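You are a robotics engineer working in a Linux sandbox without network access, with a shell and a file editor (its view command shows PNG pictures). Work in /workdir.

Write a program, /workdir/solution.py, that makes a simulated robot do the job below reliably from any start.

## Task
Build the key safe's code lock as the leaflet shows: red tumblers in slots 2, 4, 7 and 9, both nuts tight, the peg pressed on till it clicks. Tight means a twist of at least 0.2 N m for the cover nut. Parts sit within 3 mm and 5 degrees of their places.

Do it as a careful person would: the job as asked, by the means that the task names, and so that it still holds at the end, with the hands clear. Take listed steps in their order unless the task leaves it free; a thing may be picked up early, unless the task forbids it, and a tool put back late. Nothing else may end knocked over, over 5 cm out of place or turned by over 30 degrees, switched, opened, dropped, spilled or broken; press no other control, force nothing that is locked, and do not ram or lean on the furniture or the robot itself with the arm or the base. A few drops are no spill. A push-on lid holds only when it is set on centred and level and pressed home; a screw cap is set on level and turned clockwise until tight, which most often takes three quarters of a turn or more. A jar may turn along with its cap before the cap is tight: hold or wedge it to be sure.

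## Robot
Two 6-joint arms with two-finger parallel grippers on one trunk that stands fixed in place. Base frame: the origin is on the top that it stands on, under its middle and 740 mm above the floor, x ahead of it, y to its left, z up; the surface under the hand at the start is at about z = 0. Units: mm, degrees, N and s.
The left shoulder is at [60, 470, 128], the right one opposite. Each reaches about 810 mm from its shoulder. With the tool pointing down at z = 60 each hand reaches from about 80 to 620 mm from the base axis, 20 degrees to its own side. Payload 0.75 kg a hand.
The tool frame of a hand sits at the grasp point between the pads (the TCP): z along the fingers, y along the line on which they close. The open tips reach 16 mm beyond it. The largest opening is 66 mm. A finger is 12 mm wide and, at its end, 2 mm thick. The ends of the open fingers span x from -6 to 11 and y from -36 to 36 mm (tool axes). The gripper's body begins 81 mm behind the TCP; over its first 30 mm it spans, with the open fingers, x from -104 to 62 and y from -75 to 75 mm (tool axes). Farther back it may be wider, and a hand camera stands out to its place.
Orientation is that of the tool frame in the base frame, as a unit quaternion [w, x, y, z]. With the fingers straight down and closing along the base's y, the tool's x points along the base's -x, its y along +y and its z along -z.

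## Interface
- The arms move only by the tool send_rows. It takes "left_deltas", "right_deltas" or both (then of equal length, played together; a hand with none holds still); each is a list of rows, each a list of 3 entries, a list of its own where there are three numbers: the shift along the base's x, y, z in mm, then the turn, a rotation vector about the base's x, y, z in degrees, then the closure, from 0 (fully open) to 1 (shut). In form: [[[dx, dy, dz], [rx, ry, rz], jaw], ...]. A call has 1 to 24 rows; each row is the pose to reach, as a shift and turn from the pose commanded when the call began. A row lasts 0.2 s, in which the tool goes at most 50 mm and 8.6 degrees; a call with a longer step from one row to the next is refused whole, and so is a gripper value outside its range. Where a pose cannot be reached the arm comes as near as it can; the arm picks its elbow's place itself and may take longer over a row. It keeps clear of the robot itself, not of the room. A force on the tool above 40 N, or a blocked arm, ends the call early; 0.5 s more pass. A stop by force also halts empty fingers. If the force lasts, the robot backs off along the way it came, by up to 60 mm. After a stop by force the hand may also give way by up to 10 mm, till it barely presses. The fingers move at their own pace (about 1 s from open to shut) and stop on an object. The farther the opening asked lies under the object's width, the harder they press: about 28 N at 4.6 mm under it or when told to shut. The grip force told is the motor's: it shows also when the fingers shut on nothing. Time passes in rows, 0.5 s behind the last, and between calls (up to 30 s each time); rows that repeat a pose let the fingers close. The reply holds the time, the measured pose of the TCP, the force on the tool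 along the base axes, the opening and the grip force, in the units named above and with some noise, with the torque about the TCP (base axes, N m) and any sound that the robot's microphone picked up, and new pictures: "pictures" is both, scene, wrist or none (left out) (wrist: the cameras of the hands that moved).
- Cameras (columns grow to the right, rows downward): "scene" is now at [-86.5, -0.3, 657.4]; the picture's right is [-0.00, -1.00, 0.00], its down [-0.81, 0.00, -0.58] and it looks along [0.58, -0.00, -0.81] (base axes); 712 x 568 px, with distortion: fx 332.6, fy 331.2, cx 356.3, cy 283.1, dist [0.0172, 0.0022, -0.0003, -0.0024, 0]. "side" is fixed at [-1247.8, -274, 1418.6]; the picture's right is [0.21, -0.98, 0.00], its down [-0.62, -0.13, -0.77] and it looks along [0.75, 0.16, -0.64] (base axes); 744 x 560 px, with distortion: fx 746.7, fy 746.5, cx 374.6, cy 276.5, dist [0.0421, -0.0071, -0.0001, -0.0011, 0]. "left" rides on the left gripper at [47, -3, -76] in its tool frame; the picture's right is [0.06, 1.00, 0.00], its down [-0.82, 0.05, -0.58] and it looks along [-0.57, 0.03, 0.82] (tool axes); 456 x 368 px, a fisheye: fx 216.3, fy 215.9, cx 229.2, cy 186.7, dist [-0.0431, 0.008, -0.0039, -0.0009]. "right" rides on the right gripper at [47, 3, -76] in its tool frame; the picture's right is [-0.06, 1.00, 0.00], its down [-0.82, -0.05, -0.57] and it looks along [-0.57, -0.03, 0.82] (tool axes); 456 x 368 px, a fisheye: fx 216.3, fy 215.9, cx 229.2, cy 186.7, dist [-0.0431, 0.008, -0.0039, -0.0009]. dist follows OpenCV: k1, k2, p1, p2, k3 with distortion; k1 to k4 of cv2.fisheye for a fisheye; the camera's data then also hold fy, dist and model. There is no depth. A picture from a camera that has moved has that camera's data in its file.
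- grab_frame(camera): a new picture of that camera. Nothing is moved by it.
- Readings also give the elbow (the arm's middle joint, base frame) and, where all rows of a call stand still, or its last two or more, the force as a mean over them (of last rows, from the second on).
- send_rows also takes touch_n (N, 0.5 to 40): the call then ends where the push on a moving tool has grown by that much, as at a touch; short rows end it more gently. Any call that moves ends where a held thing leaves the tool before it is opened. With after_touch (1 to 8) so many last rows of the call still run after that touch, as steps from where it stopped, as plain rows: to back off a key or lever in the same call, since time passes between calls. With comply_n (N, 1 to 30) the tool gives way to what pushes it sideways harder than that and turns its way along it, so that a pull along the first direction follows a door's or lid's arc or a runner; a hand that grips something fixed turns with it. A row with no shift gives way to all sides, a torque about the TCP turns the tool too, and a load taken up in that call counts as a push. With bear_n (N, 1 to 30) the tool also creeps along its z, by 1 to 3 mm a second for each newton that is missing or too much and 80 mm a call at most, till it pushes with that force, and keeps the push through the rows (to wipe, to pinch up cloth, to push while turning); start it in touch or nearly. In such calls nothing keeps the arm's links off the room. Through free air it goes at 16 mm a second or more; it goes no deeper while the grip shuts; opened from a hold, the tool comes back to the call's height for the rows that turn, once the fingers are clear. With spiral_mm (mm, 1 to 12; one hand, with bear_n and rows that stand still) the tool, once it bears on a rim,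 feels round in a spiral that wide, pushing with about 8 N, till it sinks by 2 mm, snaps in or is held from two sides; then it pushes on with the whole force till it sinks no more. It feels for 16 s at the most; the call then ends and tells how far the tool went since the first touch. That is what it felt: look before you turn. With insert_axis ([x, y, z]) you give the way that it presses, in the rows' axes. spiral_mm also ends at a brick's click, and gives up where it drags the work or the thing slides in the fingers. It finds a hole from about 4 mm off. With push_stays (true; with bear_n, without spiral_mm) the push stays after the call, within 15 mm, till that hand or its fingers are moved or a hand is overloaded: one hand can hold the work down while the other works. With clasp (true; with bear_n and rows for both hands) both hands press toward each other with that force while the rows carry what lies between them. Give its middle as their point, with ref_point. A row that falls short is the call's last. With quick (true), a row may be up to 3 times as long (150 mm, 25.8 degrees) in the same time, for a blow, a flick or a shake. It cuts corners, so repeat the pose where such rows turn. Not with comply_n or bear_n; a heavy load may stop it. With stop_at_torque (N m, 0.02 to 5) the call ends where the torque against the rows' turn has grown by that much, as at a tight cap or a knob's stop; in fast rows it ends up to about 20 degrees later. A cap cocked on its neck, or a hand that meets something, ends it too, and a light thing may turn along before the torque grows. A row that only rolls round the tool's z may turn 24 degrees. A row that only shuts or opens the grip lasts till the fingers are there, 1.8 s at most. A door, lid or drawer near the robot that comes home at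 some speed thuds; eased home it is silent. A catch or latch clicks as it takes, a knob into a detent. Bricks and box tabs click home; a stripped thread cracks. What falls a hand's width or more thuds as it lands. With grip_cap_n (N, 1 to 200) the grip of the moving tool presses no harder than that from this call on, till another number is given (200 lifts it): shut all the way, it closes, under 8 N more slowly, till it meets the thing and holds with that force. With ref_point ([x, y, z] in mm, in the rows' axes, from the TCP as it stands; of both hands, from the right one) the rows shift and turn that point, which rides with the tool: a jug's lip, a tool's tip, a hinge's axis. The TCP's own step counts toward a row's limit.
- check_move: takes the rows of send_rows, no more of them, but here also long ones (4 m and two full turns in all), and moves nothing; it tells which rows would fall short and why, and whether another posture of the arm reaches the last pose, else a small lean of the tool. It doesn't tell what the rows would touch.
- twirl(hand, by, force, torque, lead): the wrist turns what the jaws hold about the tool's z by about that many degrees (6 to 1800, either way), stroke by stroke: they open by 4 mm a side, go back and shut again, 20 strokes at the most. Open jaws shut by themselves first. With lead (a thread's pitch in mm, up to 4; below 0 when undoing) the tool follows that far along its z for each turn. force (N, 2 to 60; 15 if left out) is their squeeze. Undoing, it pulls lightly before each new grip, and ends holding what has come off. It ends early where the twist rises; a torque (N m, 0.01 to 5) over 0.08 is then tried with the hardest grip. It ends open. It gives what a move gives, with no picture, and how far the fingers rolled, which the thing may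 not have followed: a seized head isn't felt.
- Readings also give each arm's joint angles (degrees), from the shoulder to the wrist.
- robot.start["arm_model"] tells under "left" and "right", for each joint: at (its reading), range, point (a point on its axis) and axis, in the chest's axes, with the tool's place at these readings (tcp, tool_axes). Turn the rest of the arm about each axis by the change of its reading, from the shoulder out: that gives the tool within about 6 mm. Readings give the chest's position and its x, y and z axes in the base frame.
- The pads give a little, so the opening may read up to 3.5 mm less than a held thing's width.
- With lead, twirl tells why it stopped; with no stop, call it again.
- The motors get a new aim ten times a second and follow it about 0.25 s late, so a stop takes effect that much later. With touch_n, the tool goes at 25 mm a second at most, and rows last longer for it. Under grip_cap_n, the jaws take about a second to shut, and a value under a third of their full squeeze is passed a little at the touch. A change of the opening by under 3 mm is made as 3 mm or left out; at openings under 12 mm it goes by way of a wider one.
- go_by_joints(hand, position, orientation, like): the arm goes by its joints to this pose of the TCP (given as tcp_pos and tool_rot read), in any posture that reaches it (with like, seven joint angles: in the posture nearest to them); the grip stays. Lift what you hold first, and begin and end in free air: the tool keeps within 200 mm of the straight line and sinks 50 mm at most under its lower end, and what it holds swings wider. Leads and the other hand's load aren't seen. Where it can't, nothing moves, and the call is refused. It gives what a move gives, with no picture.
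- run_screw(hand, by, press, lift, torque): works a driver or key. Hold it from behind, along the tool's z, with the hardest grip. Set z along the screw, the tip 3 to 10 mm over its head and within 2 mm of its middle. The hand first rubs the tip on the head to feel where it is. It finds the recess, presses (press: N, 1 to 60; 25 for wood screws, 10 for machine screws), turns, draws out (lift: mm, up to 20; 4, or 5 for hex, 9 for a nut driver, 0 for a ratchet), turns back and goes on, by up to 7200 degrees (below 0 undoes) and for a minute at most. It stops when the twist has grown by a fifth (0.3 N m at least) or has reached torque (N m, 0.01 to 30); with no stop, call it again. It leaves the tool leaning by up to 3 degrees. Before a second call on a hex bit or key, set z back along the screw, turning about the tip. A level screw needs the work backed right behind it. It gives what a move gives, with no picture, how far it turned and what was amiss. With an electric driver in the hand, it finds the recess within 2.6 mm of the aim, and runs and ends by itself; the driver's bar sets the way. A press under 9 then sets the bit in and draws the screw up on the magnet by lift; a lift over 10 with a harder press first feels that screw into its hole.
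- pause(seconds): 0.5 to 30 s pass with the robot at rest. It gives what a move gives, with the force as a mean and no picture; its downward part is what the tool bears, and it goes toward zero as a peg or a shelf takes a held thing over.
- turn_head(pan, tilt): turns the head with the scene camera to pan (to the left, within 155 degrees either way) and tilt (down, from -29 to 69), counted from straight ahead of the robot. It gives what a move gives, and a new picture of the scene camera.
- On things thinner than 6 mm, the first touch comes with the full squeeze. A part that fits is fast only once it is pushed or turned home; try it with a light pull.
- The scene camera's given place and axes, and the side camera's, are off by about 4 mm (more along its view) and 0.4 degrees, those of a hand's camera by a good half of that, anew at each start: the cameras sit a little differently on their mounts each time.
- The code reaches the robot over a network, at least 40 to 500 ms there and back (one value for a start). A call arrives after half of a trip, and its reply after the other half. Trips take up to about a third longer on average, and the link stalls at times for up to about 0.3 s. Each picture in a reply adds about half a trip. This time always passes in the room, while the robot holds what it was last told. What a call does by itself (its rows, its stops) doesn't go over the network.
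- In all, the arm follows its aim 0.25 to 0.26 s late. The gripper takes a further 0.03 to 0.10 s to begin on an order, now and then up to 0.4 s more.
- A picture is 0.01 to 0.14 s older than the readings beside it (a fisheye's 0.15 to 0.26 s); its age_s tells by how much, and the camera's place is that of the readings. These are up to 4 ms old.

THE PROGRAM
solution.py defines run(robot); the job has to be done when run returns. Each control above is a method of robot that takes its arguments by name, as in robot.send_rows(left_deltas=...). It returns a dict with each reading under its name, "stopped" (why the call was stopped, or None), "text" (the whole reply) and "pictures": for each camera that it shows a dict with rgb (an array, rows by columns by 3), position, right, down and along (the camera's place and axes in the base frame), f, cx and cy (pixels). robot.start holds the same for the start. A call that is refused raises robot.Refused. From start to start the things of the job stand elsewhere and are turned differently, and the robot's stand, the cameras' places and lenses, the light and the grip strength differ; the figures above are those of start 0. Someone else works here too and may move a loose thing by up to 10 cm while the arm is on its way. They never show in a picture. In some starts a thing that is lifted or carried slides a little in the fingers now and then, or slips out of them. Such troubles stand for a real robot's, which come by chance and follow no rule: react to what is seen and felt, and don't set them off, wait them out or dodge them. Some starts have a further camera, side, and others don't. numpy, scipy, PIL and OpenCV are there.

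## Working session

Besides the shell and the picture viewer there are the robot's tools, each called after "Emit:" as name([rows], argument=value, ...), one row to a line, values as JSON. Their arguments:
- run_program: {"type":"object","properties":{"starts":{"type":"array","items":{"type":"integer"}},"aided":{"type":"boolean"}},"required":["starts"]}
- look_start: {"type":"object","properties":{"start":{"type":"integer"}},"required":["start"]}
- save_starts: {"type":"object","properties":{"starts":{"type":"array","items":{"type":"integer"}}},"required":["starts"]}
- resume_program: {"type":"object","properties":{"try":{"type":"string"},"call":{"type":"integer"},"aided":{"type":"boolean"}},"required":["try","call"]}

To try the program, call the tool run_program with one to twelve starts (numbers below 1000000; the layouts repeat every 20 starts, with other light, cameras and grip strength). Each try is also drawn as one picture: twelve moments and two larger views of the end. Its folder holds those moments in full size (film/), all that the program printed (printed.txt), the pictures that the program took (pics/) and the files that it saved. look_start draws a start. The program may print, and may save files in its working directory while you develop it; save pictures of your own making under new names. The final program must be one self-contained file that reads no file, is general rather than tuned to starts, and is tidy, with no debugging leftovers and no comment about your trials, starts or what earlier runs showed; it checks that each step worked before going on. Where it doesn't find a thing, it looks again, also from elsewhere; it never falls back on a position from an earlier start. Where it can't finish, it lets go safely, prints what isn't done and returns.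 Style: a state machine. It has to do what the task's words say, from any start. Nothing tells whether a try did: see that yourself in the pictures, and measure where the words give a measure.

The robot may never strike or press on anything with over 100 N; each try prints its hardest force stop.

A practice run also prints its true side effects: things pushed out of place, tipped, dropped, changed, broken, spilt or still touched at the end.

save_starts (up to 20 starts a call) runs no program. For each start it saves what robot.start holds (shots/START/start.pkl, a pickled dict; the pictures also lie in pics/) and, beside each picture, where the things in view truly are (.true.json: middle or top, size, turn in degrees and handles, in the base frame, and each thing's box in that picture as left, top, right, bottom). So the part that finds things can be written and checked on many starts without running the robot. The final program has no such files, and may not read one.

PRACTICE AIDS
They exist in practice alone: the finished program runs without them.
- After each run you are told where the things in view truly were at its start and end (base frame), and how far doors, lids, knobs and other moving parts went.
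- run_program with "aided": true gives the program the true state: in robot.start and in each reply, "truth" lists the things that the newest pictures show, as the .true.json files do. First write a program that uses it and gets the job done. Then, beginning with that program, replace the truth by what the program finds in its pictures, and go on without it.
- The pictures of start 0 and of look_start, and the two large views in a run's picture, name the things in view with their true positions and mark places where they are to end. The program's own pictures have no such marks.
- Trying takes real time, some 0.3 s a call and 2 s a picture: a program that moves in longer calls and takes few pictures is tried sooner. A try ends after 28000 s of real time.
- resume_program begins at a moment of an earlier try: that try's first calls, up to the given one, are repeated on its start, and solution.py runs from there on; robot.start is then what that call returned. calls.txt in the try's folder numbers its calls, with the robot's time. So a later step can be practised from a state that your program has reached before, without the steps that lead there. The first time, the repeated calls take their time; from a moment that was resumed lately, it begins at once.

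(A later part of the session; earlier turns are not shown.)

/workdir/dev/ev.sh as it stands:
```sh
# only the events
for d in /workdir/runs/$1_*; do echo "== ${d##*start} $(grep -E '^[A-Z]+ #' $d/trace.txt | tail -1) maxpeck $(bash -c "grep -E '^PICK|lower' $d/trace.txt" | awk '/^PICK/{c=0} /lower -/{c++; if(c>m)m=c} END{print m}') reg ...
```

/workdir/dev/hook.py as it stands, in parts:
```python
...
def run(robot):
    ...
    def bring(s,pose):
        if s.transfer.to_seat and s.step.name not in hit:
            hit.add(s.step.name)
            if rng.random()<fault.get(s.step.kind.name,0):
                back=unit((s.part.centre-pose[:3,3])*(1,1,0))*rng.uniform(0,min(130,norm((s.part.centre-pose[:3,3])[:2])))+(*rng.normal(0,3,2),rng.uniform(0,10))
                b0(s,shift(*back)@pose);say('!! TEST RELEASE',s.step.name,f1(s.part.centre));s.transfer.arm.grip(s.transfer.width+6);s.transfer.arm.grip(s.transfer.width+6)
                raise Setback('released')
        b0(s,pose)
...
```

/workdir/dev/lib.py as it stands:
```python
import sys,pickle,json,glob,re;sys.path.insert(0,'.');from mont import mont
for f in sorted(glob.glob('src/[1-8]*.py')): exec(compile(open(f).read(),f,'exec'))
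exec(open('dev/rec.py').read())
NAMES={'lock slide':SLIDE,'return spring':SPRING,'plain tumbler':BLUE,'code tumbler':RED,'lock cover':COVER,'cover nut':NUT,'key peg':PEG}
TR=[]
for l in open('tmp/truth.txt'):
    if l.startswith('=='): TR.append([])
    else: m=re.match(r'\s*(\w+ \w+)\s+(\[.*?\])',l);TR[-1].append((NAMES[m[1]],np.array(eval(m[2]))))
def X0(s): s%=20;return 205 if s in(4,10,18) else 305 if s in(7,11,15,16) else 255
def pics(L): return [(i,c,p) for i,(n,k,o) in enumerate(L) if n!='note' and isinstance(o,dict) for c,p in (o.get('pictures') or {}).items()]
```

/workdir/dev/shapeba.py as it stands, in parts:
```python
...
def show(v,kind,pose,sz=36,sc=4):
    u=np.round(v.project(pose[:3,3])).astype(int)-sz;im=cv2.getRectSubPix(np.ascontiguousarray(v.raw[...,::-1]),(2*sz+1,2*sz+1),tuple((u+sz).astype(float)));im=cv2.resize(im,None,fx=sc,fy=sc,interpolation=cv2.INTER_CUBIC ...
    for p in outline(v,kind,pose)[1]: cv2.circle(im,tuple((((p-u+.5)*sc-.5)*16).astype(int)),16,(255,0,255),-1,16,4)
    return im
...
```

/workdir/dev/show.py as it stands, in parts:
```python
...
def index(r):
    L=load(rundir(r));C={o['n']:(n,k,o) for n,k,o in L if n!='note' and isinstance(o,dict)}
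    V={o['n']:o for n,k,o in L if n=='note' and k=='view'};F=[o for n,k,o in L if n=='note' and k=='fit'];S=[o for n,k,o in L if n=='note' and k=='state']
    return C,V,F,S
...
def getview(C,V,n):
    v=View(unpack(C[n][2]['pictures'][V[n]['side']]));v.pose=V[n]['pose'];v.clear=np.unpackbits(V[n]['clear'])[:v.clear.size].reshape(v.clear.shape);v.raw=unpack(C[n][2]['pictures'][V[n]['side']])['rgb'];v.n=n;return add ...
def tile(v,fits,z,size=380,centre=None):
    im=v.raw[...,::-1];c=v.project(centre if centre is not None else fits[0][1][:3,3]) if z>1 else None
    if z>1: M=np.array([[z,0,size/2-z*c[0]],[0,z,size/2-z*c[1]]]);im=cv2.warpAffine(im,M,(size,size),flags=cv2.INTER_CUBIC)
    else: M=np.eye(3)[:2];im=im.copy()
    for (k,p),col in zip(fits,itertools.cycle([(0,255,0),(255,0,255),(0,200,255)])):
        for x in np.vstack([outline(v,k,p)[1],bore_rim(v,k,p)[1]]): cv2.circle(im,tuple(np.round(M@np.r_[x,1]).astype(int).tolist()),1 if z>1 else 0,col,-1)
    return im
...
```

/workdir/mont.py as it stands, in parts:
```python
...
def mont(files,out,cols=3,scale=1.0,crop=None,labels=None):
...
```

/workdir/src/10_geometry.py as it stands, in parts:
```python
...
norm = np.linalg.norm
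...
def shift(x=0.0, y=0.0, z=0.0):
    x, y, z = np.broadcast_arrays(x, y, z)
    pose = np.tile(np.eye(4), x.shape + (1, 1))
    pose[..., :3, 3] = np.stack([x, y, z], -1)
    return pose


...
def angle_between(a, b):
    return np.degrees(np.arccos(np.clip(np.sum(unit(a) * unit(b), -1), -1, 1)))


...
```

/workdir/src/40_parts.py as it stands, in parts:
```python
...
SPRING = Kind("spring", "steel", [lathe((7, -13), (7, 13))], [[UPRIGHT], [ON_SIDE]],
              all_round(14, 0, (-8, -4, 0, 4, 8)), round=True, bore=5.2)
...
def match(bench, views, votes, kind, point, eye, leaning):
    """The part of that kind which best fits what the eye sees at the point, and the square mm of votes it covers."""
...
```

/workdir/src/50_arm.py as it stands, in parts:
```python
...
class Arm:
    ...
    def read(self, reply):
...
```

Emit:
run_program(starts=[100,101,102,103,104,105,106,107,110,111], aided=true)

```text
start 100: the program ran to its end; ended at 1022 s after 320 calls; force stops 0; side effects: none; picture: runs/050_start100/film.png
truly, at the start (base frame, mm): lock slide middle [416.0, -181.0, 24.0], turned -24.0 degrees; return spring middle [397.0, 124.0, 25.0], turned 28.0 degrees; plain tumbler middle [329.0, 371.0, 4.0], turned 177.0 degrees; code tumbler middle [342.0, 250.0, 26.0], turned 65.0 degrees; plain tumbler middle [163.0, 331.0, 26.0], turned -99.0 degrees; code tumbler middle [245.0, 275.0, 26.0], turned -170.0 degrees; plain tumbler middle [259.0, 185.0, 26.0], turned -20.0 degrees; plain tumbler middle [206.0, 121.0, 26.0], turned -105.0 degrees; code tumbler middle [274.0, 224.0, 26.0], turned 156.0 degrees; plain tumbler middle [111.0, 283.0, 7.0], turned 96.0 degrees; code tumbler middle [238.0, 141.0, 26.0], turned -153.0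 degrees; plain tumbler middle [289.0, 342.0, 26.0], turned 131.0 degrees; lock cover middle [225.0, -235.0, 33.0], turned -90.0 degrees; cover nut middle [401.0, 56.0, 19.0], turned -105.0 degrees; cover nut middle [418.0, -287.0, 19.0], turned 5.0 degrees; key peg middle [324.0, -144.0, 21.0], turned -3.0 degrees
truly, at the end (base frame, mm): lock slide middle [255.0, 11.0, 36.0], turned 90.0 degrees; return spring middle [278.0, -30.0, 51.0], turned 7.0 degrees; plain tumbler middle [329.0, 371.0, 4.0], turned 177.0 degrees; code tumbler middle [342.0, 250.0, 26.0], turned 65.0 degrees; plain tumbler middle [163.0, 331.0, 26.0], turned -99.0 degrees; code tumbler middle [245.0, 275.0, 26.0], turned -170.0 degrees; plain tumbler middle [259.0, 185.0, 26.0], turned -20.0 degrees; plain tumbler middle [206.0, 121.0, 26.0], turned -105.0 degrees; code tumbler middle [274.0, 224.0, 26.0], turned 156.0 degrees; plain tumbler middle [14.0, 292.0, 7.0], turned 96.0 degrees; code tumbler middle [238.0, 141.0, 26.0], turned -153.0 degrees; plain tumbler middle [289.0, 342.0, 26.0], turned 131.0 degrees; lock cover middle [225.0, -235.0, 33.0], turned -90.0 degrees; cover nut middle [401.0, 56.0, 19.0], turned -105.0 degrees; cover nut middle [418.0, -287.0, 19.0], turned 5.0 degrees; key peg middle [324.0, -146.0, 21.0], turned -73.0 degrees
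done 1 calls 320 attempts [2, 120, 0, 0, 0, 0, 0, 0, 0, 0, 0, 0, 0, 0, 0, 0]

start 101: the program ran to its end; ended at 1268 s after 687 calls; force stops 0; side effects: none; picture: runs/050_start101/film.png
truly, at the start (base frame, mm): lock slide middle [382.0, 150.0, 24.0], turned 126.0 degrees; return spring middle [340.0, -45.0, 25.0], turned 21.0 degrees; plain tumbler middle [288.0, 382.0, 4.0], turned -82.0 degrees; code tumbler middle [423.0, 257.0, 26.0], turned 51.0 degrees; plain tumbler middle [199.0, 375.0, 4.0], turned -9.0 degrees; code tumbler middle [111.0, 170.0, 14.0], turned -52.0 degrees; plain tumbler middle [270.0, 272.0, 26.0], turned 91.0 degrees; plain tumbler middle [153.0, 255.0, 26.0], turned -63.0 degrees; code tumbler middle [348.0, 341.0, 26.0], turned -142.0 degrees; plain tumbler middle [146.0, 85.0, 26.0], turned -72.0 degrees; code tumbler middle [124.0, 1.0, 7.0], turned 80.0 degrees; plain tumbler middle [264.0, 303.0, 26.0], turned -88.0 degrees; lock cover middle [225.0, -235.0, 33.0], turned -90.0 degrees; cover nut middle [351.0, 72.0, 19.0], turned 105.0 degrees; cover nut middle [314.0, -276.0, 19.0], turned -16.0 degrees; key peg middle [362.0, -267.0, 21.0], turned 1.0 degrees
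truly, at the end (base frame, mm): lock slide middle [255.0, 11.0, 36.0], turned 90.0 degrees; return spring middle [255.0, -55.0, 37.0], turned -113.0 degrees; plain tumbler middle [227.0, -50.0, 38.0], turned -90.0 degrees; code tumbler middle [283.0, -25.0, 38.0], turned 90.0 degrees; plain tumbler middle [227.0, 0.0, 38.0], turned -90.0 degrees; code tumbler middle [283.0, 25.0, 38.0], turned 90.0 degrees; plain tumbler middle [283.0, 0.0, 38.0], turned 90.0 degrees; plain tumbler middle [283.0, -50.0, 38.0], turned -90.0 degrees; code tumbler middle [227.0, -25.0, 38.0], turned -90.0 degrees; plain tumbler middle [283.0, 50.0, 38.0], turned 90.0 degrees; plain tumbler middle [227.0, 50.0, 38.0], turned -90.0 degrees; lock cover middle [254.0, 0.0, 66.0], turned -90.0 degrees; cover nut middle [255.0, 83.0, 64.0], turned 95.0 degrees; cover nut middle [255.0, -83.0, 64.0], turned -24.0 degrees; key peg middle [255.0, -1.0, 86.0], turned 107.0 degrees; letter box door of flat 7 middle [212.0, -596.0, 267.0], turned to 0.0 degrees (shut 0.0, open 88.0)
truly, parts that move: letter box door of flat 7 turns from 0 (shut) to 88 (open) degrees: 0 at the start, 0 to 0 on the way, 0 at the end
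done 16 calls 687 attempts [2, 6, 2, 2, 4, 5, 2, 2, 2, 2, 3, 3, 8, 2, 2, 5]

start 102: the program ran to its end; ended at 1563 s after 821 calls; force stops 0; side effects: none; picture: runs/050_start102/film.png
truly, at the start (base frame, mm): lock slide middle [441.0, -54.0, 24.0], turned 72.0 degrees; return spring middle [373.0, 162.0, 25.0], turned -113.0 degrees; plain tumbler middle [259.0, 267.0, 26.0], turned -180.0 degrees; code tumbler middle [397.0, 239.0, 26.0], turned -178.0 degrees; plain tumbler middle [191.0, 344.0, 26.0], turned 134.0 degrees; code tumbler middle [142.0, 125.0, 26.0], turned 51.0 degrees; plain tumbler middle [324.0, 152.0, 26.0], turned -85.0 degrees; plain tumbler middle [173.0, 13.0, 26.0], turned -75.0 degrees; code tumbler middle [360.0, 227.0, 26.0], turned 21.0 degrees; plain tumbler middle [202.0, 119.0, 26.0], turned -4.0 degrees; code tumbler middle [162.0, 272.0, 26.0], turned -51.0 degrees; plain tumbler middle [348.0, 273.0, 26.0], turned 68.0 degrees; lock cover middle [225.0, -235.0, 33.0], turned -90.0 degrees; cover nut middle [336.0, 39.0, 19.0], turned 106.0 degrees; cover nut middle [390.0, -272.0, 19.0], turned -97.0 degrees; key peg middle [303.0, -125.0, 21.0], turned 2.0 degrees
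truly, at the end (base frame, mm): lock slide middle [254.0, 12.0, 36.0], turned 91.0 degrees; return spring middle [255.0, -54.0, 37.0], turned -106.0 degrees; plain tumbler middle [225.0, 50.0, 38.0], turned -89.0 degrees; code tumbler middle [226.0, -25.0, 38.0], turned -89.0 degrees; plain tumbler middle [226.0, -50.0, 38.0], turned 91.0 degrees; code tumbler middle [282.0, 26.0, 38.0], turned -89.0 degrees; plain tumbler middle [282.0, -49.0, 38.0], turned 90.0 degrees; code tumbler middle [282.0, -24.0, 38.0], turned 91.0 degrees; plain tumbler middle [281.0, 51.0, 38.0], turned 91.0 degrees; code tumbler middle [225.0, 25.0, 38.0], turned 91.0 degrees; plain tumbler middle [226.0, 1.0, 38.0], turned 91.0 degrees; lock cover middle [254.0, 1.0, 66.0], turned -89.0 degrees; cover nut middle [255.0, -82.0, 64.0], turned -107.0 degrees; cover nut middle [253.0, 84.0, 64.0], turned 90.0 degrees; key peg middle [255.0, 2.0, 86.0], turned -80.0 degrees; letter box door of flat 7 middle [212.0, -596.0, 267.0], turned to 0.0 degrees (shut 0.0, open 88.0)
truly, parts that move: letter box door of flat 7 turns from 0 (shut) to 88 (open) degrees: 0 at the start, 0 to 0 on the way, 0 at the end
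done 16 calls 821 attempts [13, 10, 7, 2, 2, 5, 2, 5, 3, 2, 2, 2, 2, 13, 5, 6]

start 103: the program ran to its end; ended at 2180 s after 1153 calls; force stops 1, the hardest at 41 N; side effects: none; picture: runs/050_start103/film.png
truly, at the start (base frame, mm): lock slide middle [427.0, -22.0, 24.0], turned 51.0 degrees; return spring middle [393.0, -197.0, 25.0], turned -128.0 degrees; plain tumbler middle [341.0, 297.0, 26.0], turned 152.0 degrees; code tumbler middle [403.0, 380.0, 4.0], turned 7.0 degrees; plain tumbler middle [145.0, -62.0, 26.0], turned -93.0 degrees; code tumbler middle [169.0, 179.0, 26.0], turned 41.0 degrees; plain tumbler middle [323.0, 358.0, 14.0], turned 13.0 degrees; plain tumbler middle [122.0, 218.0, 4.0], turned -103.0 degrees; code tumbler middle [250.0, 216.0, 26.0], turned 58.0 degrees; plain tumbler middle [115.0, 14.0, 14.0], turned 159.0 degrees; code tumbler middle [154.0, 258.0, 26.0], turned 19.0 degrees; plain tumbler middle [252.0, 183.0, 26.0], turned -159.0 degrees; lock cover middle [225.0, -235.0, 33.0], turned -90.0 degrees; cover nut middle [410.0, -125.0, 19.0], turned -117.0 degrees; cover nut middle [381.0, -304.0, 19.0], turned 13.0 degrees; key peg middle [329.0, -360.0, 13.0], turned -103.0 degrees
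truly, at the end (base frame, mm): lock slide middle [255.0, 11.0, 36.0], turned -90.0 degrees; return spring middle [255.0, -55.0, 37.0], turned -29.0 degrees; plain tumbler middle [227.0, -50.0, 38.0], turned -90.0 degrees; code tumbler middle [227.0, -25.0, 38.0], turned -90.0 degrees; plain tumbler middle [227.0, 0.0, 38.0], turned 89.0 degrees; code tumbler middle [283.0, 25.0, 38.0], turned 90.0 degrees; plain tumbler middle [283.0, 0.0, 38.0], turned -91.0 degrees; plain tumbler middle [122.0, 218.0, 4.0], turned -103.0 degrees; code tumbler middle [283.0, -25.0, 38.0], turned 90.0 degrees; plain tumbler middle [115.0, 14.0, 14.0], turned 159.0 degrees; code tumbler middle [227.0, 26.0, 38.0], turned 90.0 degrees; plain tumbler middle [283.0, 50.0, 38.0], turned -90.0 degrees; lock cover middle [254.0, -1.0, 66.0], turned -90.0 degrees; cover nut middle [255.0, 83.0, 64.0], turned -95.0 degrees; cover nut middle [254.0, -83.0, 64.0], turned 38.0 degrees; key peg middle [254.0, -1.0, 85.0], turned -95.0 degrees
done 16 calls 1153 attempts [6, 4, 2, 2, 2, 5, 2, 5, 5, 8, 3, 2, 32, 7, 6, 53]

start 104: the program ran to its end; ended at 1407 s after 608 calls; force stops 0; side effects: none; picture: runs/050_start104/film.png
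truly, at the start (base frame, mm): lock slide middle [298.0, -10.0, 24.0], turned -95.0 degrees; return spring middle [358.0, -178.0, 25.0], turned -21.0 degrees; plain tumbler middle [297.0, 308.0, 26.0], turned -54.0 degrees; code tumbler middle [217.0, 154.0, 26.0], turned 136.0 degrees; plain tumbler middle [77.0, 31.0, 14.0], turned 20.0 degrees; code tumbler middle [93.0, 197.0, 26.0], turned 117.0 degrees; plain tumbler middle [354.0, 258.0, 26.0], turned 24.0 degrees; plain tumbler middle [100.0, 162.0, 26.0], turned 143.0 degrees; code tumbler middle [300.0, 276.0, 26.0], turned 13.0 degrees; plain tumbler middle [81.0, 103.0, 14.0], turned 171.0 degrees; code tumbler middle [131.0, 96.0, 26.0], turned 143.0 degrees; plain tumbler middle [274.0, 221.0, 26.0], turned -85.0 degrees; lock cover middle [175.0, -235.0, 33.0], turned -90.0 degrees; cover nut middle [338.0, -8.0, 19.0], turned 29.0 degrees; cover nut middle [253.0, -339.0, 19.0], turned 29.0 degrees; key peg middle [348.0, -225.0, 21.0], turned -57.0 degrees
truly, at the end (base frame, mm): lock slide middle [205.0, 11.0, 36.0], turned -90.0 degrees; return spring middle [205.0, -54.0, 37.0], turned 15.0 degrees; plain tumbler middle [297.0, 309.0, 26.0], turned -54.0 degrees; code tumbler middle [233.0, 25.0, 38.0], turned -90.0 degrees; plain tumbler middle [77.0, 31.0, 14.0], turned 20.0 degrees; code tumbler middle [233.0, -24.0, 38.0], turned -90.0 degrees; plain tumbler middle [354.0, 259.0, 26.0], turned 24.0 degrees; plain tumbler middle [100.0, 163.0, 26.0], turned 143.0 degrees; code tumbler middle [177.0, 26.0, 38.0], turned 90.0 degrees; plain tumbler middle [81.0, 103.0, 14.0], turned 171.0 degrees; code tumbler middle [222.0, 54.0, 42.0], turned -179.0 degrees; plain tumbler middle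 [274.0, 222.0, 26.0], turned -85.0 degrees; lock cover middle [175.0, -234.0, 33.0], turned -90.0 degrees; cover nut middle [338.0, -7.0, 19.0], turned 29.0 degrees; cover nut middle [253.0, -338.0, 19.0], turned 29.0 degrees; key peg middle [346.0, -225.0, 21.0], turned -128.0 degrees
done 5 calls 608 attempts [2, 3, 36, 32, 35, 120, 0, 0, 0, 0, 0, 0, 0, 0, 0, 0]

start 105: the program ran to its end; ended at 1180 s after 629 calls; force stops 0; side effects: none; picture: runs/050_start105/film.png
truly, at the start (base frame, mm): lock slide middle [382.0, -124.0, 24.0], turned -4.0 degrees; return spring middle [401.0, 156.0, 25.0], turned 91.0 degrees; plain tumbler middle [271.0, 306.0, 26.0], turned -7.0 degrees; code tumbler middle [266.0, 265.0, 26.0], turned 175.0 degrees; plain tumbler middle [179.0, -15.0, 26.0], turned 89.0 degrees; code tumbler middle [242.0, 120.0, 26.0], turned 120.0 degrees; plain tumbler middle [340.0, 341.0, 26.0], turned 51.0 degrees; plain tumbler middle [126.0, 209.0, 14.0], turned 169.0 degrees; code tumbler middle [324.0, 178.0, 26.0], turned 89.0 degrees; plain tumbler middle [112.0, 97.0, 7.0], turned -102.0 degrees; code tumbler middle [182.0, 347.0, 26.0], turned -53.0 degrees; plain tumbler middle [327.0, 133.0, 26.0], turned 118.0 degrees; lock cover middle [225.0, -235.0, 33.0], turned -90.0 degrees; cover nut middle [409.0, -204.0, 19.0], turned -154.0 degrees; cover nut middle [353.0, -337.0, 19.0], turned -121.0 degrees; key peg middle [403.0, -331.0, 21.0], turned -118.0 degrees
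truly, at the end (base frame, mm): lock slide middle [256.0, 11.0, 36.0], turned 91.0 degrees; plain tumbler middle [227.0, 50.0, 38.0], turned 91.0 degrees; code tumbler middle [283.0, 26.0, 38.0], turned 90.0 degrees; plain tumbler middle [283.0, 0.0, 38.0], turned 90.0 degrees; code tumbler middle [228.0, -25.0, 38.0], turned 91.0 degrees; plain tumbler middle [228.0, -50.0, 38.0], turned 90.0 degrees; plain tumbler middle [284.0, -50.0, 38.0], turned -90.0 degrees; code tumbler middle [284.0, -25.0, 38.0], turned -89.0 degrees; plain tumbler middle [228.0, -1.0, 38.0], turned -90.0 degrees; code tumbler middle [227.0, 25.0, 38.0], turned -90.0 degrees; lock cover middle [256.0, 0.0, 66.0], turned -89.0 degrees; cover nut middle [255.0, 83.0, 64.0], turned -135.0 degrees; cover nut middle [256.0, -83.0, 64.0], turned 131.0 degrees; key peg middle [256.0, 0.0, 84.0], turned 132.0 degrees; letter box door of flat 7 middle [212.0, -596.0, 267.0], turned to 0.0 degrees (shut 0.0, open 88.0); letter flap of flat 7 middle [212.0, -596.0, 300.0], turned to -0.0 degrees (shut 0.0, open 80.0)
truly, parts that move: letter box door of flat 7 turns from 0 (shut) to 88 (open) degrees: 0 at the start, 0 to 0 on the way, 0 at the end; letter flap of flat 7 turns from 0 (shut) to 80 (open) degrees: -0 at the start, -0 to -0 on the way, -0 at the end
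done 16 calls 629 attempts [2, 2, 5, 2, 2, 3, 2, 4, 7, 2, 2, 2, 2, 2, 4, 5]

start 106: the program ran to its end; ended at 1226 s after 391 calls; force stops 0; side effects: none; picture: runs/050_start106/film.png
truly, at the start (base frame, mm): lock slide middle [425.0, 142.0, 24.0], turned 66.0 degrees; return spring middle [348.0, 45.0, 25.0], turned -141.0 degrees; plain tumbler middle [293.0, 369.0, 4.0], turned 56.0 degrees; code tumbler middle [254.0, 294.0, 26.0], turned -113.0 degrees; plain tumbler middle [128.0, 198.0, 14.0], turned -72.0 degrees; code tumbler middle [121.0, 346.0, 4.0], turned 82.0 degrees; plain tumbler middle [327.0, 11.0, 26.0], turned -24.0 degrees; plain tumbler middle [233.0, 207.0, 26.0], turned -148.0 degrees; code tumbler middle [341.0, 247.0, 26.0], turned 84.0 degrees; plain tumbler middle [144.0, 14.0, 26.0], turned 11.0 degrees; code tumbler middle [146.0, 234.0, 26.0], turned -127.0 degrees; plain tumbler middle [370.0, 241.0, 26.0], turned -100.0 degrees; lock cover middle [225.0, -235.0, 33.0], turned -90.0 degrees; cover nut middle [421.0, -83.0, 19.0], turned 53.0 degrees; cover nut middle [347.0, -336.0, 19.0], turned 121.0 degrees; key peg middle [409.0, -222.0, 21.0], turned 45.0 degrees
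truly, at the end (base frame, mm): lock slide middle [255.0, 11.0, 36.0], turned 90.0 degrees; return spring middle [274.0, -43.0, 51.0], turned -130.0 degrees; plain tumbler middle [293.0, 369.0, 4.0], turned 56.0 degrees; code tumbler middle [254.0, 294.0, 26.0], turned -113.0 degrees; plain tumbler middle [128.0, 198.0, 14.0], turned -72.0 degrees; code tumbler middle [121.0, 346.0, 4.0], turned 82.0 degrees; plain tumbler middle [327.0, 11.0, 26.0], turned -24.0 degrees; plain tumbler middle [233.0, 207.0, 26.0], turned -148.0 degrees; code tumbler middle [341.0, 247.0, 26.0], turned 84.0 degrees; plain tumbler middle [144.0, 14.0, 26.0], turned 11.0 degrees; code tumbler middle [146.0, 234.0, 26.0], turned -127.0 degrees; plain tumbler middle [370.0, 241.0, 26.0], turned -100.0 degrees; lock cover middle [225.0, -235.0, 33.0], turned -90.0 degrees; cover nut middle [421.0, -83.0, 19.0], turned 53.0 degrees; cover nut middle [347.0, -336.0, 19.0], turned 121.0 degrees; key peg middle [408.0, -221.0, 21.0], turned 115.0 degrees
done 1 calls 391 attempts [2, 140, 0, 0, 0, 0, 0, 0, 0, 0, 0, 0, 0, 0, 0, 0]

start 107: the program ran to its end; ended at 1634 s after 815 calls; force stops 0; side effects: none; picture: runs/050_start107/film.png
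truly, at the start (base frame, mm): lock slide middle [469.0, -2.0, 24.0], turned -175.0 degrees; return spring middle [474.0, 127.0, 25.0], turned -170.0 degrees; plain tumbler middle [373.0, 360.0, 14.0], turned -105.0 degrees; code tumbler middle [307.0, 320.0, 26.0], turned -23.0 degrees; plain tumbler middle [171.0, -57.0, 14.0], turned 50.0 degrees; code tumbler middle [174.0, 155.0, 14.0], turned -174.0 degrees; plain tumbler middle [443.0, 303.0, 26.0], turned -31.0 degrees; plain tumbler middle [164.0, 249.0, 14.0], turned -102.0 degrees; code tumbler middle [378.0, 109.0, 26.0], turned -64.0 degrees; plain tumbler middle [283.0, 247.0, 26.0], turned 168.0 degrees; code tumbler middle [228.0, 131.0, 26.0], turned 57.0 degrees; plain tumbler middle [423.0, 241.0, 26.0], turned -47.0 degrees; lock cover middle [275.0, -235.0, 33.0], turned -90.0 degrees; cover nut middle [441.0, -93.0, 19.0], turned 101.0 degrees; cover nut middle [473.0, -316.0, 19.0], turned 97.0 degrees; key peg middle [418.0, -325.0, 21.0], turned -174.0 degrees
truly, at the end (base frame, mm): lock slide middle [305.0, 11.0, 36.0], turned -90.0 degrees; code tumbler middle [277.0, -25.0, 38.0], turned 90.0 degrees; plain tumbler middle [332.0, 0.0, 38.0], turned -90.0 degrees; code tumbler middle [276.0, 25.0, 38.0], turned 90.0 degrees; plain tumbler middle [276.0, 50.0, 38.0], turned -90.0 degrees; plain tumbler middle [333.0, -50.0, 38.0], turned 90.0 degrees; plain tumbler middle [332.0, 50.0, 38.0], turned 91.0 degrees; code tumbler middle [333.0, -25.0, 38.0], turned 91.0 degrees; lock cover middle [304.0, -1.0, 66.0], turned -90.0 degrees; cover nut middle [304.0, 83.0, 64.0], turned 126.0 degrees; cover nut middle [305.0, -83.0, 64.0], turned 135.0 degrees; key peg middle [304.0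, -1.0, 85.0], turned -18.0 degrees; letter box door of flat 7 middle [262.0, -596.0, 267.0], turned to 0.0 degrees (shut 0.0, open 88.0); letter flap of flat 7 middle [262.0, -596.0, 300.0], turned to -0.0 degrees (shut 0.0, open 80.0)
truly, parts that move: letter box door of flat 7 turns from 0 (shut) to 88 (open) degrees: 0 at the start, 0 to 0 on the way, 0 at the end; letter flap of flat 7 turns from 0 (shut) to 80 (open) degrees: -0 at the start, -0 to -0 on the way, -0 at the end
done 16 calls 815 attempts [2, 14, 2, 2, 5, 5, 5, 8, 5, 5, 8, 5, 2, 2, 6, 5]

start 110: the program ran to its end; ended at 1686 s after 796 calls; force stops 0; side effects: none; picture: runs/050_start110/film.png
truly, at the start (base frame, mm): lock slide middle [320.0, 157.0, 24.0], turned 24.0 degrees; return spring middle [283.0, 14.0, 25.0], turned 174.0 degrees; plain tumbler middle [303.0, 230.0, 26.0], turned 50.0 degrees; code tumbler middle [223.0, 192.0, 26.0], turned -103.0 degrees; plain tumbler middle [129.0, 239.0, 26.0], turned -148.0 degrees; code tumbler middle [134.0, 155.0, 26.0], turned 72.0 degrees; plain tumbler middle [242.0, 335.0, 26.0], turned -79.0 degrees; plain tumbler middle [194.0, 182.0, 26.0], turned -124.0 degrees; code tumbler middle [355.0, 300.0, 26.0], turned 90.0 degrees; plain tumbler middle [99.0, 84.0, 26.0], turned -46.0 degrees; code tumbler middle [69.0, 168.0, 4.0], turned -106.0 degrees; plain tumbler middle [204.0, 134.0, 26.0], turned 33.0 degrees; lock cover middle [175.0, -235.0, 33.0], turned -90.0 degrees; cover nut middle [368.0, -170.0, 19.0], turned 26.0 degrees; cover nut middle [260.0, -171.0, 19.0], turned -71.0 degrees; key peg middle [295.0, -339.0, 21.0], turned 67.0 degrees
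truly, at the end (base frame, mm): lock cover middle [206.0, -1.0, 66.0], turned -90.0 degrees; cover nut middle [206.0, -84.0, 64.0], turned 22.0 degrees; cover nut middle [205.0, 82.0, 64.0], turned -50.0 degrees; key peg middle [206.0, -1.0, 85.0], turned -17.0 degrees; letter box door of flat 7 middle [162.0, -596.0, 267.0], turned to 0.0 degrees (shut 0.0, open 88.0); letter flap of flat 7 middle [162.0, -596.0, 300.0], turned to -0.0 degrees (shut 0.0, open 80.0); letter box door of flat 5 middle [162.0, -596.0, 392.0], turned to 0.0 degrees (shut 0.0, open 88.0); letter flap of flat 5 middle [162.0, -596.0, 425.0], turned to -0.0 degrees (shut 0.0, open 80.0); letter box lock of flat 7 middle [62.0, -610.0, 250.0], turned to 0.0 degrees (shut 0.0, open 90.0); key safe lock leaflet middle [528.0, -62.0, 133.0], turned -91.0 degrees
truly, parts that move: letter box door of flat 7 turns from 0 (shut) to 88 (open) degrees: 0 at the start, 0 to 0 on the way, 0 at the end; letter flap of flat 7 turns from 0 (shut) to 80 (open) degrees: -0 at the start, -0 to -0 on the way, -0 at the end; letter box door of flat 5 turns from 0 (shut) to 88 (open) degrees: 0 at the start, 0 to 0 on the way, 0 at the end; letter flap of flat 5 turns from 0 (shut) to 80 (open) degrees: -0 at the start, -0 to -0 on the way, -0 at the end; letter box lock of flat 5 turns from 0 (shut) to 90 (open) degrees: 0 at the start, 0 to 0 on the way, 0 at the end; letter box lock of flat 7 turns from 0 (shut) to 90 (open) degrees: 0 at the start, 0 to 0 on the way, 0 at the end
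done 16 calls 796 attempts [2, 12, 5, 2, 7, 3, 2, 2, 2, 2, 2, 2, 20, 2, 7, 5]

start 111: the program ran to its end; ended at 1258 s after 660 calls; force stops 0; side effects: none; picture: runs/050_start111/film.png
truly, at the start (base frame, mm): lock slide middle [436.0, 79.0, 24.0], turned 21.0 degrees; return spring middle [477.0, 140.0, 25.0], turned 0.0 degrees; plain tumbler middle [449.0, 259.0, 26.0], turned 179.0 degrees; code tumbler middle [308.0, 248.0, 26.0], turned 131.0 degrees; plain tumbler middle [179.0, 68.0, 14.0], turned 151.0 degrees; code tumbler middle [178.0, -7.0, 14.0], turned -132.0 degrees; plain tumbler middle [371.0, 348.0, 26.0], turned -157.0 degrees; plain tumbler middle [183.0, -150.0, 14.0], turned 177.0 degrees; code tumbler middle [389.0, 280.0, 26.0], turned -92.0 degrees; plain tumbler middle [217.0, 313.0, 26.0], turned -170.0 degrees; code tumbler middle [294.0, 336.0, 26.0], turned -73.0 degrees; plain tumbler middle [378.0, 223.0, 26.0], turned 135.0 degrees; lock cover middle [275.0, -235.0, 33.0], turned -90.0 degrees; cover nut middle [465.0, -185.0, 19.0], turned -157.0 degrees; cover nut middle [444.0, -345.0, 19.0], turned -164.0 degrees; key peg middle [372.0, -222.0, 21.0], turned 179.0 degrees
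truly, at the end (base frame, mm): plain tumbler middle [276.0, 50.0, 38.0], turned -90.0 degrees; lock cover middle [305.0, 0.0, 66.0], turned -90.0 degrees; cover nut middle [305.0, 83.0, 64.0], turned -149.0 degrees; cover nut middle [305.0, -83.0, 64.0], turned -128.0 degrees; key peg middle [305.0, 0.0, 85.0], turned 161.0 degrees; letter box door of flat 7 middle [262.0, -596.0, 267.0], turned to 0.0 degrees (shut 0.0, open 88.0); letter flap of flat 7 middle [262.0, -596.0, 300.0], turned to -0.0 degrees (shut 0.0, open 80.0); letter box door of flat 5 middle [262.0, -596.0, 392.0], turned to 0.0 degrees (shut 0.0, open 88.0); letter box lock of flat 7 middle [162.0, -610.0, 250.0], turned to 0.0 degrees (shut 0.0, open 90.0); letter flap of flat 5 middle [262.0, -596.0, 425.0], turned to -0.0 degrees (shut 0.0, open 80.0); letter box door of flat 8 middle [-8.0, -596.0, 267.0], turned to 0.0 degrees (shut 0.0, open 88.0)
truly, parts that move: letter box door of flat 7 turns from 0 (shut) to 88 (open) degrees: 0 at the start, 0 to 0 on the way, 0 at the end; letter flap of flat 7 turns from 0 (shut) to 80 (open) degrees: -0 at the start, -0 to -0 on the way, -0 at the end; letter box door of flat 5 turns from 0 (shut) to 88 (open) degrees: 0 at the start, 0 to 0 on the way, 0 at the end; letter box lock of flat 7 turns from 0 (shut) to 90 (open) degrees: 0 at the start, 0 to 0 on the way, 0 at the end; letter flap of flat 5 turns from 0 (shut) to 80 (open) degrees: -0 at the start, -0 to -0 on the way, -0 at the end; letter box door of flat 8 turns from 0 (shut) to 88 (open) degrees: 0 at the start, 0 to 0 on the way, 0 at the end; letter flap of flat 8 turns from 0 (shut) to 80 (open) degrees: -0 at the start, -0 to -0 on the way, -0 at the end; letter box lock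 of flat 5 turns from 0 (shut) to 90 (open) degrees: 0 at the start, 0 to 0 on the way, 0 at the end
done 16 calls 660 attempts [5, 9, 2, 2, 4, 2, 2, 5, 2, 2, 4, 5, 2, 5, 2, 2]
```

```bash
cd /workdir; bash dev/ev.sh 050 | sed 's/ #[0-9]*{seat: released}//g; s/TEST RELEASE/R/g' | cut -c1-620
```

```text
== 100 FINISH #318 t1017 [spring]  maxpeck  regNONE 4
 #37{R spring [23.5 -29.7 81]} SEARCH#61 SEARCH#67 SEARCH#76 SEARCH#103 SEARCH#120 SEARCH#129 SEARCH#135 SEARCH#141 SEARCH#172 SEARCH#178 SEARCH#184 SEARCH#190 SEARCH#208 SEARCH#233 SEARCH#246 SEARCH#280 SEARCH#286 SEARCH#295 #318{not done: spring, tumbler 2, tumbler 4, tumbler 7, tumbler 9, }
== 101 FINISH #686 t1265 []  maxpeck 4 regNONE 4
 #43{R spring [68.9 -49.5 78.3]} #186{R tumbler 9 [6.3 69.8 73.4]} #383{pick: (right hand): the held thing left the tool; the commande} #399{R cover [-5.7 -48.4 112.3]} #657{R peg [49.2 -122 120.4]}
== 102 FINISH #820 t1560 []  maxpeck 3 regNONE 24
 #17{R slide [75.2 -18.4 69.5]} #22{the lock case is not where it was} #33{the lock case is not where it was} #42{plan: no room to take the slide} #44{the lock case is not where it was} #93{pick: the spring is not where it was} #123{R spring [114.5 -65.4 73.8]} #154{R tumbler 2 [-6.4 50.1 83.5]} #237{R tumbler 9 [14.5 36.6 75.1]} #300{R tumbler 3 [-52 9.4 74.9]} #466{R left nut [6.7 80.9 101.3]} #479{pick: (right hand): the held thing left the tool; the commande} #490{pick: (right hand): the held thing left the tool; the commande} #568{screw: the nut is not on its stud} #646{R right nut [8.2 -1.2 97.5]} #771{R pe
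== 103 FINISH #1152 t2176 []  maxpeck 13 regNONE 25
 #19{R slide [29.2 -0.1 73.3]} #67{R spring [22.8 -87 76.3]} #218{seat: the tumbler 9 does not go in} #284{R tumbler 3 [-1.8 -12.7 79.5]} #322{R tumbler 5 [27.5 -45.2 75.2]} #394{R tumbler 6 [-24.7 46.8 80.2]} #485{R cover [-12.9 -82.4 113]} #506{pick: the fingers do not get round the cover} #512{pick: the cover is not where it was} #521{pick: the cover is not where it was} #529{pick: the cover is not where it was} #541{pick: (right hand): the force on the tool passed its limit at } #564{pick: the fingers do not get round the cover} #574{pick: the cover is not where it was} #591{pick: the fingers do not get round
== 104 FINISH #606 t1402 [tumbler 9]  maxpeck 2 regNONE 1
 #63{R tumbler 2 [16.9 34.3 82.3]} #72{pick: the red tumbler is not where it was} #78{pick: the red tumbler is not where it was} #83{plan: no room to take the red tumbler} #100{pick: the fingers do not get round the red tumbler} #105{plan: no room to take the red tumbler} #110{plan: no room to take the red tumbler} #116{pick: the red tumbler is not where it was} #122{pick: the red tumbler is not where it was} #133{pick: the red tumbler is not where it was} #138{plan: no room to take the red tumbler} #169{plan: no room to take the red tumbler} #174{plan: no room to take the red tumbler} #179{plan: no room to take 
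== 105 FINISH #628 t1176 []  maxpeck 6 regNONE 6
 #62{R tumbler 2 [43.8 92.5 81.3]} SEARCH#147 #237{R tumbler 5 [8.2 -21.4 80.2]} #549{screw: (right hand): the held thing left the tool; the command} #595{R peg [21.9 -37.9 121.4]}
== 106 FINISH #391 t1226 [spring]  maxpeck  regNONE 5
 #38{R spring [18.9 -42.9 71.8]} SEARCH#90 SEARCH#100 SEARCH#109 SEARCH#124 SEARCH#133 SEARCH#142 SEARCH#155 SEARCH#175 SEARCH#185 SEARCH#200 SEARCH#211 SEARCH#263 SEARCH#283 SEARCH#292 SEARCH#305 SEARCH#317 SEARCH#332 SEARCH#352 SEARCH#358 SEARCH#366 SEARCH#385 #391{not done: spring, tumbler 2, tumbler 4, tumbler 7, tumbler 9, }
== 107 FINISH #814 t1630 []  maxpeck 3 regNONE 10
 #49{R spring [48.5 -12.1 73.1]} SEARCH#92 #175{R tumbler 7 [-87.2 111.2 74.4]} #210{R tumbler 9 [-18.2 68 75.4]} #247{R tumbler 1 [-73.8 -14.8 75.5]} #285{R tumbler 3 [60.6 88.2 75.3]} #362{pick: the grip missed the blue tumbler} #406{pick: the fingers do not get round the blue tumbler} #442{pick: the fingers do not get round the blue tumbler} #454{R tumbler 8 [-14.2 55.6 77]} SEARCH#481 #670{R right nut [14.8 -94.4 100]} #780{R peg [19.1 -45.2 122.9]}
== 110 FINISH #795 t1682 []  maxpeck 4 regNONE 19
 #54{R spring [55.3 -9.8 82.1]} #64{pick: the spring is not where it was} #71{pick: the spring is not where it was} #114{R tumbler 2 [-21.3 92.6 77.5]} #205{R tumbler 7 [42.3 -17.2 74.4]} #418{R cover [-13.3 -81 111.9]} #439{pick: the fingers do not get round the cover} #457{pick: the fingers do not get round the cover} #477{pick: the fingers do not get round the cover} #496{pick: the fingers do not get round the cover} #505{pick: the cover is not where it was} #635{R right nut [27.5 -102.9 103.5]} #651{set_down: no room for the hand} #761{R peg [13.2 -38.8 118.9]}
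== 111 FINISH #659 t1254 []  maxpeck 3 regNONE 10
 #21{R slide [18.9 18.5 74.1]} #68{R spring [71.3 18.1 75.3]} #175{R tumbler 7 [-7.3 74.8 76.2]} #252{R tumbler 3 [-49.8 -83.6 77.6]} #359{R tumbler 0 [-25.1 -22.1 76.8]} #426{R left nut [7.2 67.5 105.3]}
```

```bash
cd /workdir && grep -E "^(PICK|CHECK|INSPECT|!!)|  check" runs/050_start103/trace.txt | sed -n '/tumbler 1\]/,/cover\]/p' | cut -c1-110 | head -70
```

```text
INSPECT #257 t445 [tumbler 1] blue tumbler [-3.2 183.2 26]
PICK #259 t451 [tumbler 1] left w8 o22 c0.4 tilt 0/0 seat pad[0 0 7]
CHECK #272 t470 [tumbler 1] 
  check #274 d[-0.1 -0.1 -0.6 0.1 -0.1 0.2] s0.94 err[0.1 -0.5 -0.6] tt0
INSPECT #276 t477 [tumbler 3] blue tumbler [-110.2 -62.1 26]
PICK #278 t483 [tumbler 3] left w8 o22 c0.5 tilt 0/0 seat pad[0 0 7]
!! TEST RELEASE tumbler 3 [-1.8 -12.7 79.5]
!! seat: released
INSPECT #290 t507 [tumbler 3] blue tumbler [67.6 357.5 14]
PICK #292 t512 [tumbler 3] left w8 o22 c0.5 tilt 0/0 seat pad[0 0 7]
CHECK #306 t532 [tumbler 3] 
  check #309 d[-0.1 0.2 -0.5 -0.5 0 0.3] s0.97 err[-0.1 -0.1 -0.5] tt0
INSPECT #311 t548 [tumbler 5] blue tumbler [21.7 -6.4 44]
PICK #313 t554 [tumbler 5] right w8 o22 c0.4 tilt 1/0 seat pad[0 0 7]
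!! TEST RELEASE tumbler 5 [27.5 -45.2 75.2]
!! seat: released
CHECK #327 t576 [tumbler 5] 
  check #329 d[0.3 -0.6 -4 0.7 1 -2.3] s0.80 err[0.5 9.2 -8] tt90
CHECK #331 t585 [tumbler 5] 
  check #333 d[0.3 -0.6 -4.5 1.1 0.9 -1.5] s0.80 err[0.4 9.1 -8.5] tt90
CHECK #335 t594 [tumbler 5] 
  check #337 d[0.3 -0.6 -4.3 0.7 0.8 -1.3] s0.79 err[0.6 9.1 -8.3] tt90
INSPECT #339 t604 [tumbler 6] blue tumbler [28.4 -61.1 41]
PICK #341 t610 [tumbler 6] left w14 o28 c3.4 tilt 10/10 stage pad[0 3.5 7]
INSPECT #358 t637 [tumbler 6] blue tumbler [124.6 59.6 15.5]
PICK #360 t642 [tumbler 6] left w14 o28 c1.0 tilt 0/0 stage pad[0 2 0]
INSPECT #371 t661 [tumbler 6] blue tumbler [154.2 59.8 12.7]
PICK #373 t666 [tumbler 6] left w14 o28 c6.7 tilt 30/60 stage pad[0 3.5 0]
INSPECT #384 t688 [tumbler 6] blue tumbler [125.1 -60.4 22.4]
PICK #387 t699 [tumbler 6] right w8 o22 c0.5 tilt 0/0 seat pad[0 0 7]
!! TEST RELEASE tumbler 6 [-24.7 46.8 80.2]
!! seat: released
CHECK #399 t720 [tumbler 6] 
  check #401 d[0.2 0.7 -4.4 -1.4 0.9 1.4] s0.46 err[3.6 -8.8 -10.4] tt78
CHECK #403 t729 [tumbler 6] 
  check #405 d[0.1 0.8 -3.8 -1.4 0.8 0.8] s0.58 err[3.4 -8.7 -9.8] tt78
CHECK #407 t739 [tumbler 6] 
  check #409 d[0 0.7 -3.6 -1.3 0.7 0.8] s0.58 err[3.4 -8.8 -9.6] tt78
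INSPECT #411 t750 [tumbler 8] blue tumbler [-31.3 59.5 44]
PICK #413 t757 [tumbler 8] left w14 o28 c6.8 tilt 28/50 stage pad[0 2 0]
INSPECT #433 t792 [tumbler 8] blue tumbler [126 60.7 23.4]
PICK #435 t798 [tumbler 8] left w8 o22 c0.4 tilt 0/0 seat pad[0 0 7]
CHECK #451 t818 [tumbler 8] 
  check #454 d[-0.4 -0.2 -0.1 0.1 -0.5 -0.1] s0.94 err[-0.3 -0.5 -0.1] tt0
INSPECT #456 t832 [tumbler 0] blue tumbler [86.1 296.8 25.9]
PICK #458 t837 [tumbler 0] left w8 o22 c0.5 tilt 0/0 seat pad[0 0 7]
CHECK #471 t857 [tumbler 0] 
  check #474 d[0 -0.2 -0.3 0.5 0 0] s0.97 err[0.1 -0.1 -0.3] tt0
INSPECT #476 t872 [cover] cover [-32.4 -233.9 31]
```

```bash
cd /workdir && cat > tmp/chk.py <<'E'
import re,glob,numpy as np,collections
D=collections.defaultdict(list)
for f in sorted(glob.glob('runs/0[345]*/trace.txt')):
    if int(f[5:8])<34: continue
    st=''
    for l in open(f):
        m=re.match(r'CHECK #(\d+) t\d+ \[(.*?)\]',l)
        if m: st=re.sub(r'left |right | \d','',m[2])
        m=re.match(r'  check #(\d+) d\[(.*?)\] s([\d.]+)(.*)',l)
        if m: D[st].append(([float(x) for x in m[2].split()]+[float(m[3])],f[5:-10]+' #'+m[1]+m[4]))
np.set_printoptions(precision=2,suppress=True,linewidth=200)
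for k,v in D.items():
    a=np.array([x[0] for x in v]);print(k,len(a));P=[0,1,5,50,95,99,100]
    print('  xy',np.percentile(np.hypot(a[:,0],a[:,1]),P),'\n  z ',np.percentile(a[:,2],P),'\n  tilt',np.percentile(np.hypot(a[:,3],a[:,4]),P),'\n  s ',np.percentile(a[:,6],P))
    for i in list(np.argsort(a[:,6])[:(9 if k=='tumbler' else 3)]): print('    ',a[i],v[i][1])
E
python tmp/chk.py
```

```text
slide 75
  xy [0.   0.   0.1  0.32 0.74 1.1  1.8 ] 
  z  [-4.   -3.48 -2.73 -1.8  -1.37  4.7   5.  ] 
  tilt [0.14 0.2  0.4  1.   2.51 8.06 8.5 ] 
  s  [0.6  0.64 0.71 0.85 0.96 0.97 0.97]
     [ 0.   0.  -1.6 -1.3 -1.3 -0.5  0.6] 034_start46 #26 
     [-0.1   0.2   0.2   0.1   0.4   0.1   0.65] 041_start76 #37 
     [ 0.1   1.8   5.    8.5  -0.1   0.5   0.65] 041_start76 #37 
spring 70
  xy [0.   0.07 0.1  0.41 0.71 0.72 0.76] 
  z  [-0.8  -0.59 -0.4   0.4   0.95  1.19  1.4 ] 
  tilt [0.22 0.22 0.32 1.05 1.56 1.66 1.75] 
  s  [0.64 0.65 0.65 0.74 0.83 0.84 0.84]
     [ 0.1   0.4   0.7   0.7   0.   -0.2   0.64] 035_start47 #65 
     [0.5  0.4  0.5  1.2  0.6  0.1  0.65] 040_start68 #45 
     [0.7  0.1  0.5  0.8  0.4  0.1  0.65] 049_start92 #48 err[0.7 -0.2 0.5] tt0
tumbler 691
  xy [0.   0.   0.1  0.28 0.54 0.67 1.06] 
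  z  [-4.5 -1.1 -0.7 -0.2  0.2  0.4  0.7] 
  tilt [0.   0.09 0.2  0.71 1.52 1.89 2.82] 
  s  [0.   0.71 0.9  0.95 0.97 0.98 0.99]
     [0. 0. 0. 0. 0. 0. 0.] 045_start68 #370 
     [0. 0. 0. 0. 0. 0. 0.] 045_start68 #370 
     [ 0.2   0.7  -4.4  -1.4   0.9   1.4   0.46] 050_start103 #401 err[3.6 -8.8 -10.4] tt78
     [-0.2  -0.6   0.1   0.7   0.3  -0.6   0.55] 050_start105 #249 err[-0.1 -0.7 0.1] tt0
     [-0.1  -0.5   0.    0.5   0.4   0.1   0.55] 050_start105 #245 err[0.1 -0.6 0] tt0
     [ 0.1   0.8  -3.8  -1.4   0.8   0.8   0.58] 050_start103 #405 err[3.4 -8.7 -9.8] tt78
     [ 0.    0.7  -3.6  -1.3   0.7   0.8   0.58] 050_start103 #409 err[3.4 -8.8 -9.6] tt78
     [-0.4   0.2  -0.1  -1.   -0.2  -0.3   0.72] 046_start82 #374 
     [-0.3   0.2  -0.1  -0.6  -0.3  -0.5   0.75] 046_start82 #370 
cover 65
  xy [0.   0.09 0.2  0.61 1.18 1.25 1.28] 
  z  [-2.5  -2.44 -2.38 -2.   -1.62 -1.33 -1.2 ] 
  tilt [0.1  0.1  0.14 0.54 0.99 1.36 1.41] 
  s  [0.64 0.65 0.67 0.81 0.88 0.89 0.9 ]
     [-0.2   0.5  -2.3   0.1  -0.6  -0.3   0.64] 049_start88 #307 err[-0.2 0.6 -2.3] tt0
     [ 0.2   0.1  -1.2  -0.1  -0.3  -0.1   0.66] 035_start48 #324 
     [-0.3  -0.1  -2.    0.2  -0.2  -0.3   0.67] 039_start64 #302 
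nut 130
  xy [0.   0.03 0.1  0.22 0.48 0.57 0.76] 
  z  [-2.4  -1.87 -1.4  -0.9  -0.15  0.68  1.3 ] 
  tilt [0.   0.03 0.28 0.93 1.65 1.87 2.6 ] 
  s  [0.61 0.62 0.65 0.76 0.85 0.87 0.88]
     [-0.2   0.   -1.1  -0.5   1.1  -0.4   0.61] 040_start70 #333 
     [-0.3   0.7   1.3   0.   -2.6   0.9   0.62] 050_start102 #516 err[-0.3 0.2 -0.7] tt6
     [ 0.1   0.   -1.   -0.5  -1.2  -0.2   0.63] 035_start50 #410 
peg 64
  xy [0.1  0.16 0.23 0.79 1.34 2.18 2.41] 
  z  [-1.4  -1.34 -0.8   0.55  1.78  2.58  2.9 ] 
  tilt [0.1  0.13 0.2  1.12 3.72 4.4  4.8 ] 
  s  [0.68 0.68 0.71 0.78 0.86 0.88 0.89]
     [ 1.1  -0.4   2.4  -0.5   2.4   0.1   0.68] 034_start42 #488 
     [ 0.4  -0.3   1.5   1.    1.1   0.    0.68] 050_start111 #649 err[0.7 -0.3 -0.5] tt1
     [-0.8  0.8 -1.3 -1.5 -1.   0.3  0.7] 034_start46 #573 
```

```bash
cd /workdir && cat > tmp/v6.py <<'E'
exec(open('dev/show.py').read())
ims=[]
for r,p in (('050/100',np.array([23,-30,51.])),('050/106',np.array([19,-43,51.]))):
    C,V,F,S=index(r)
    c=[(norm(V[n]['pose'][:3,3]-p),n) for n in V if n>42 and angle_between(V[n]['pose'][:3,2],p-V[n]['pose'][:3,3])<35]
    c.sort();print([(round(a),n) for a,n in c[:14]])
    for a,n in c[:3]:
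        v=getview(C,V,n);ims.append(tile(v,[],2.5,size=300,centre=p));v.raw=np.dstack([(v.votes['steel']*127+128).astype(np.uint8)]*3);ims.append(tile(v,[(SPRING,shift(*p))],2.5,size=300,centre=p))
mont(ims,'tmp/a.png',6)
E
python tmp/v6.py
```

```text
[(152, 182), (161, 187), (163, 73), (163, 292), (165, 186), (166, 291), (167, 72), (178, 181), (182, 175), (183, 64), (183, 283), (185, 63), (188, 282), (188, 174)]
[(163, 290), (188, 93), (190, 266), (191, 92), (191, 265), (192, 285), (193, 102), (194, 289), (201, 284), (203, 264), (204, 101), (206, 91), (224, 280), (228, 59)]
```

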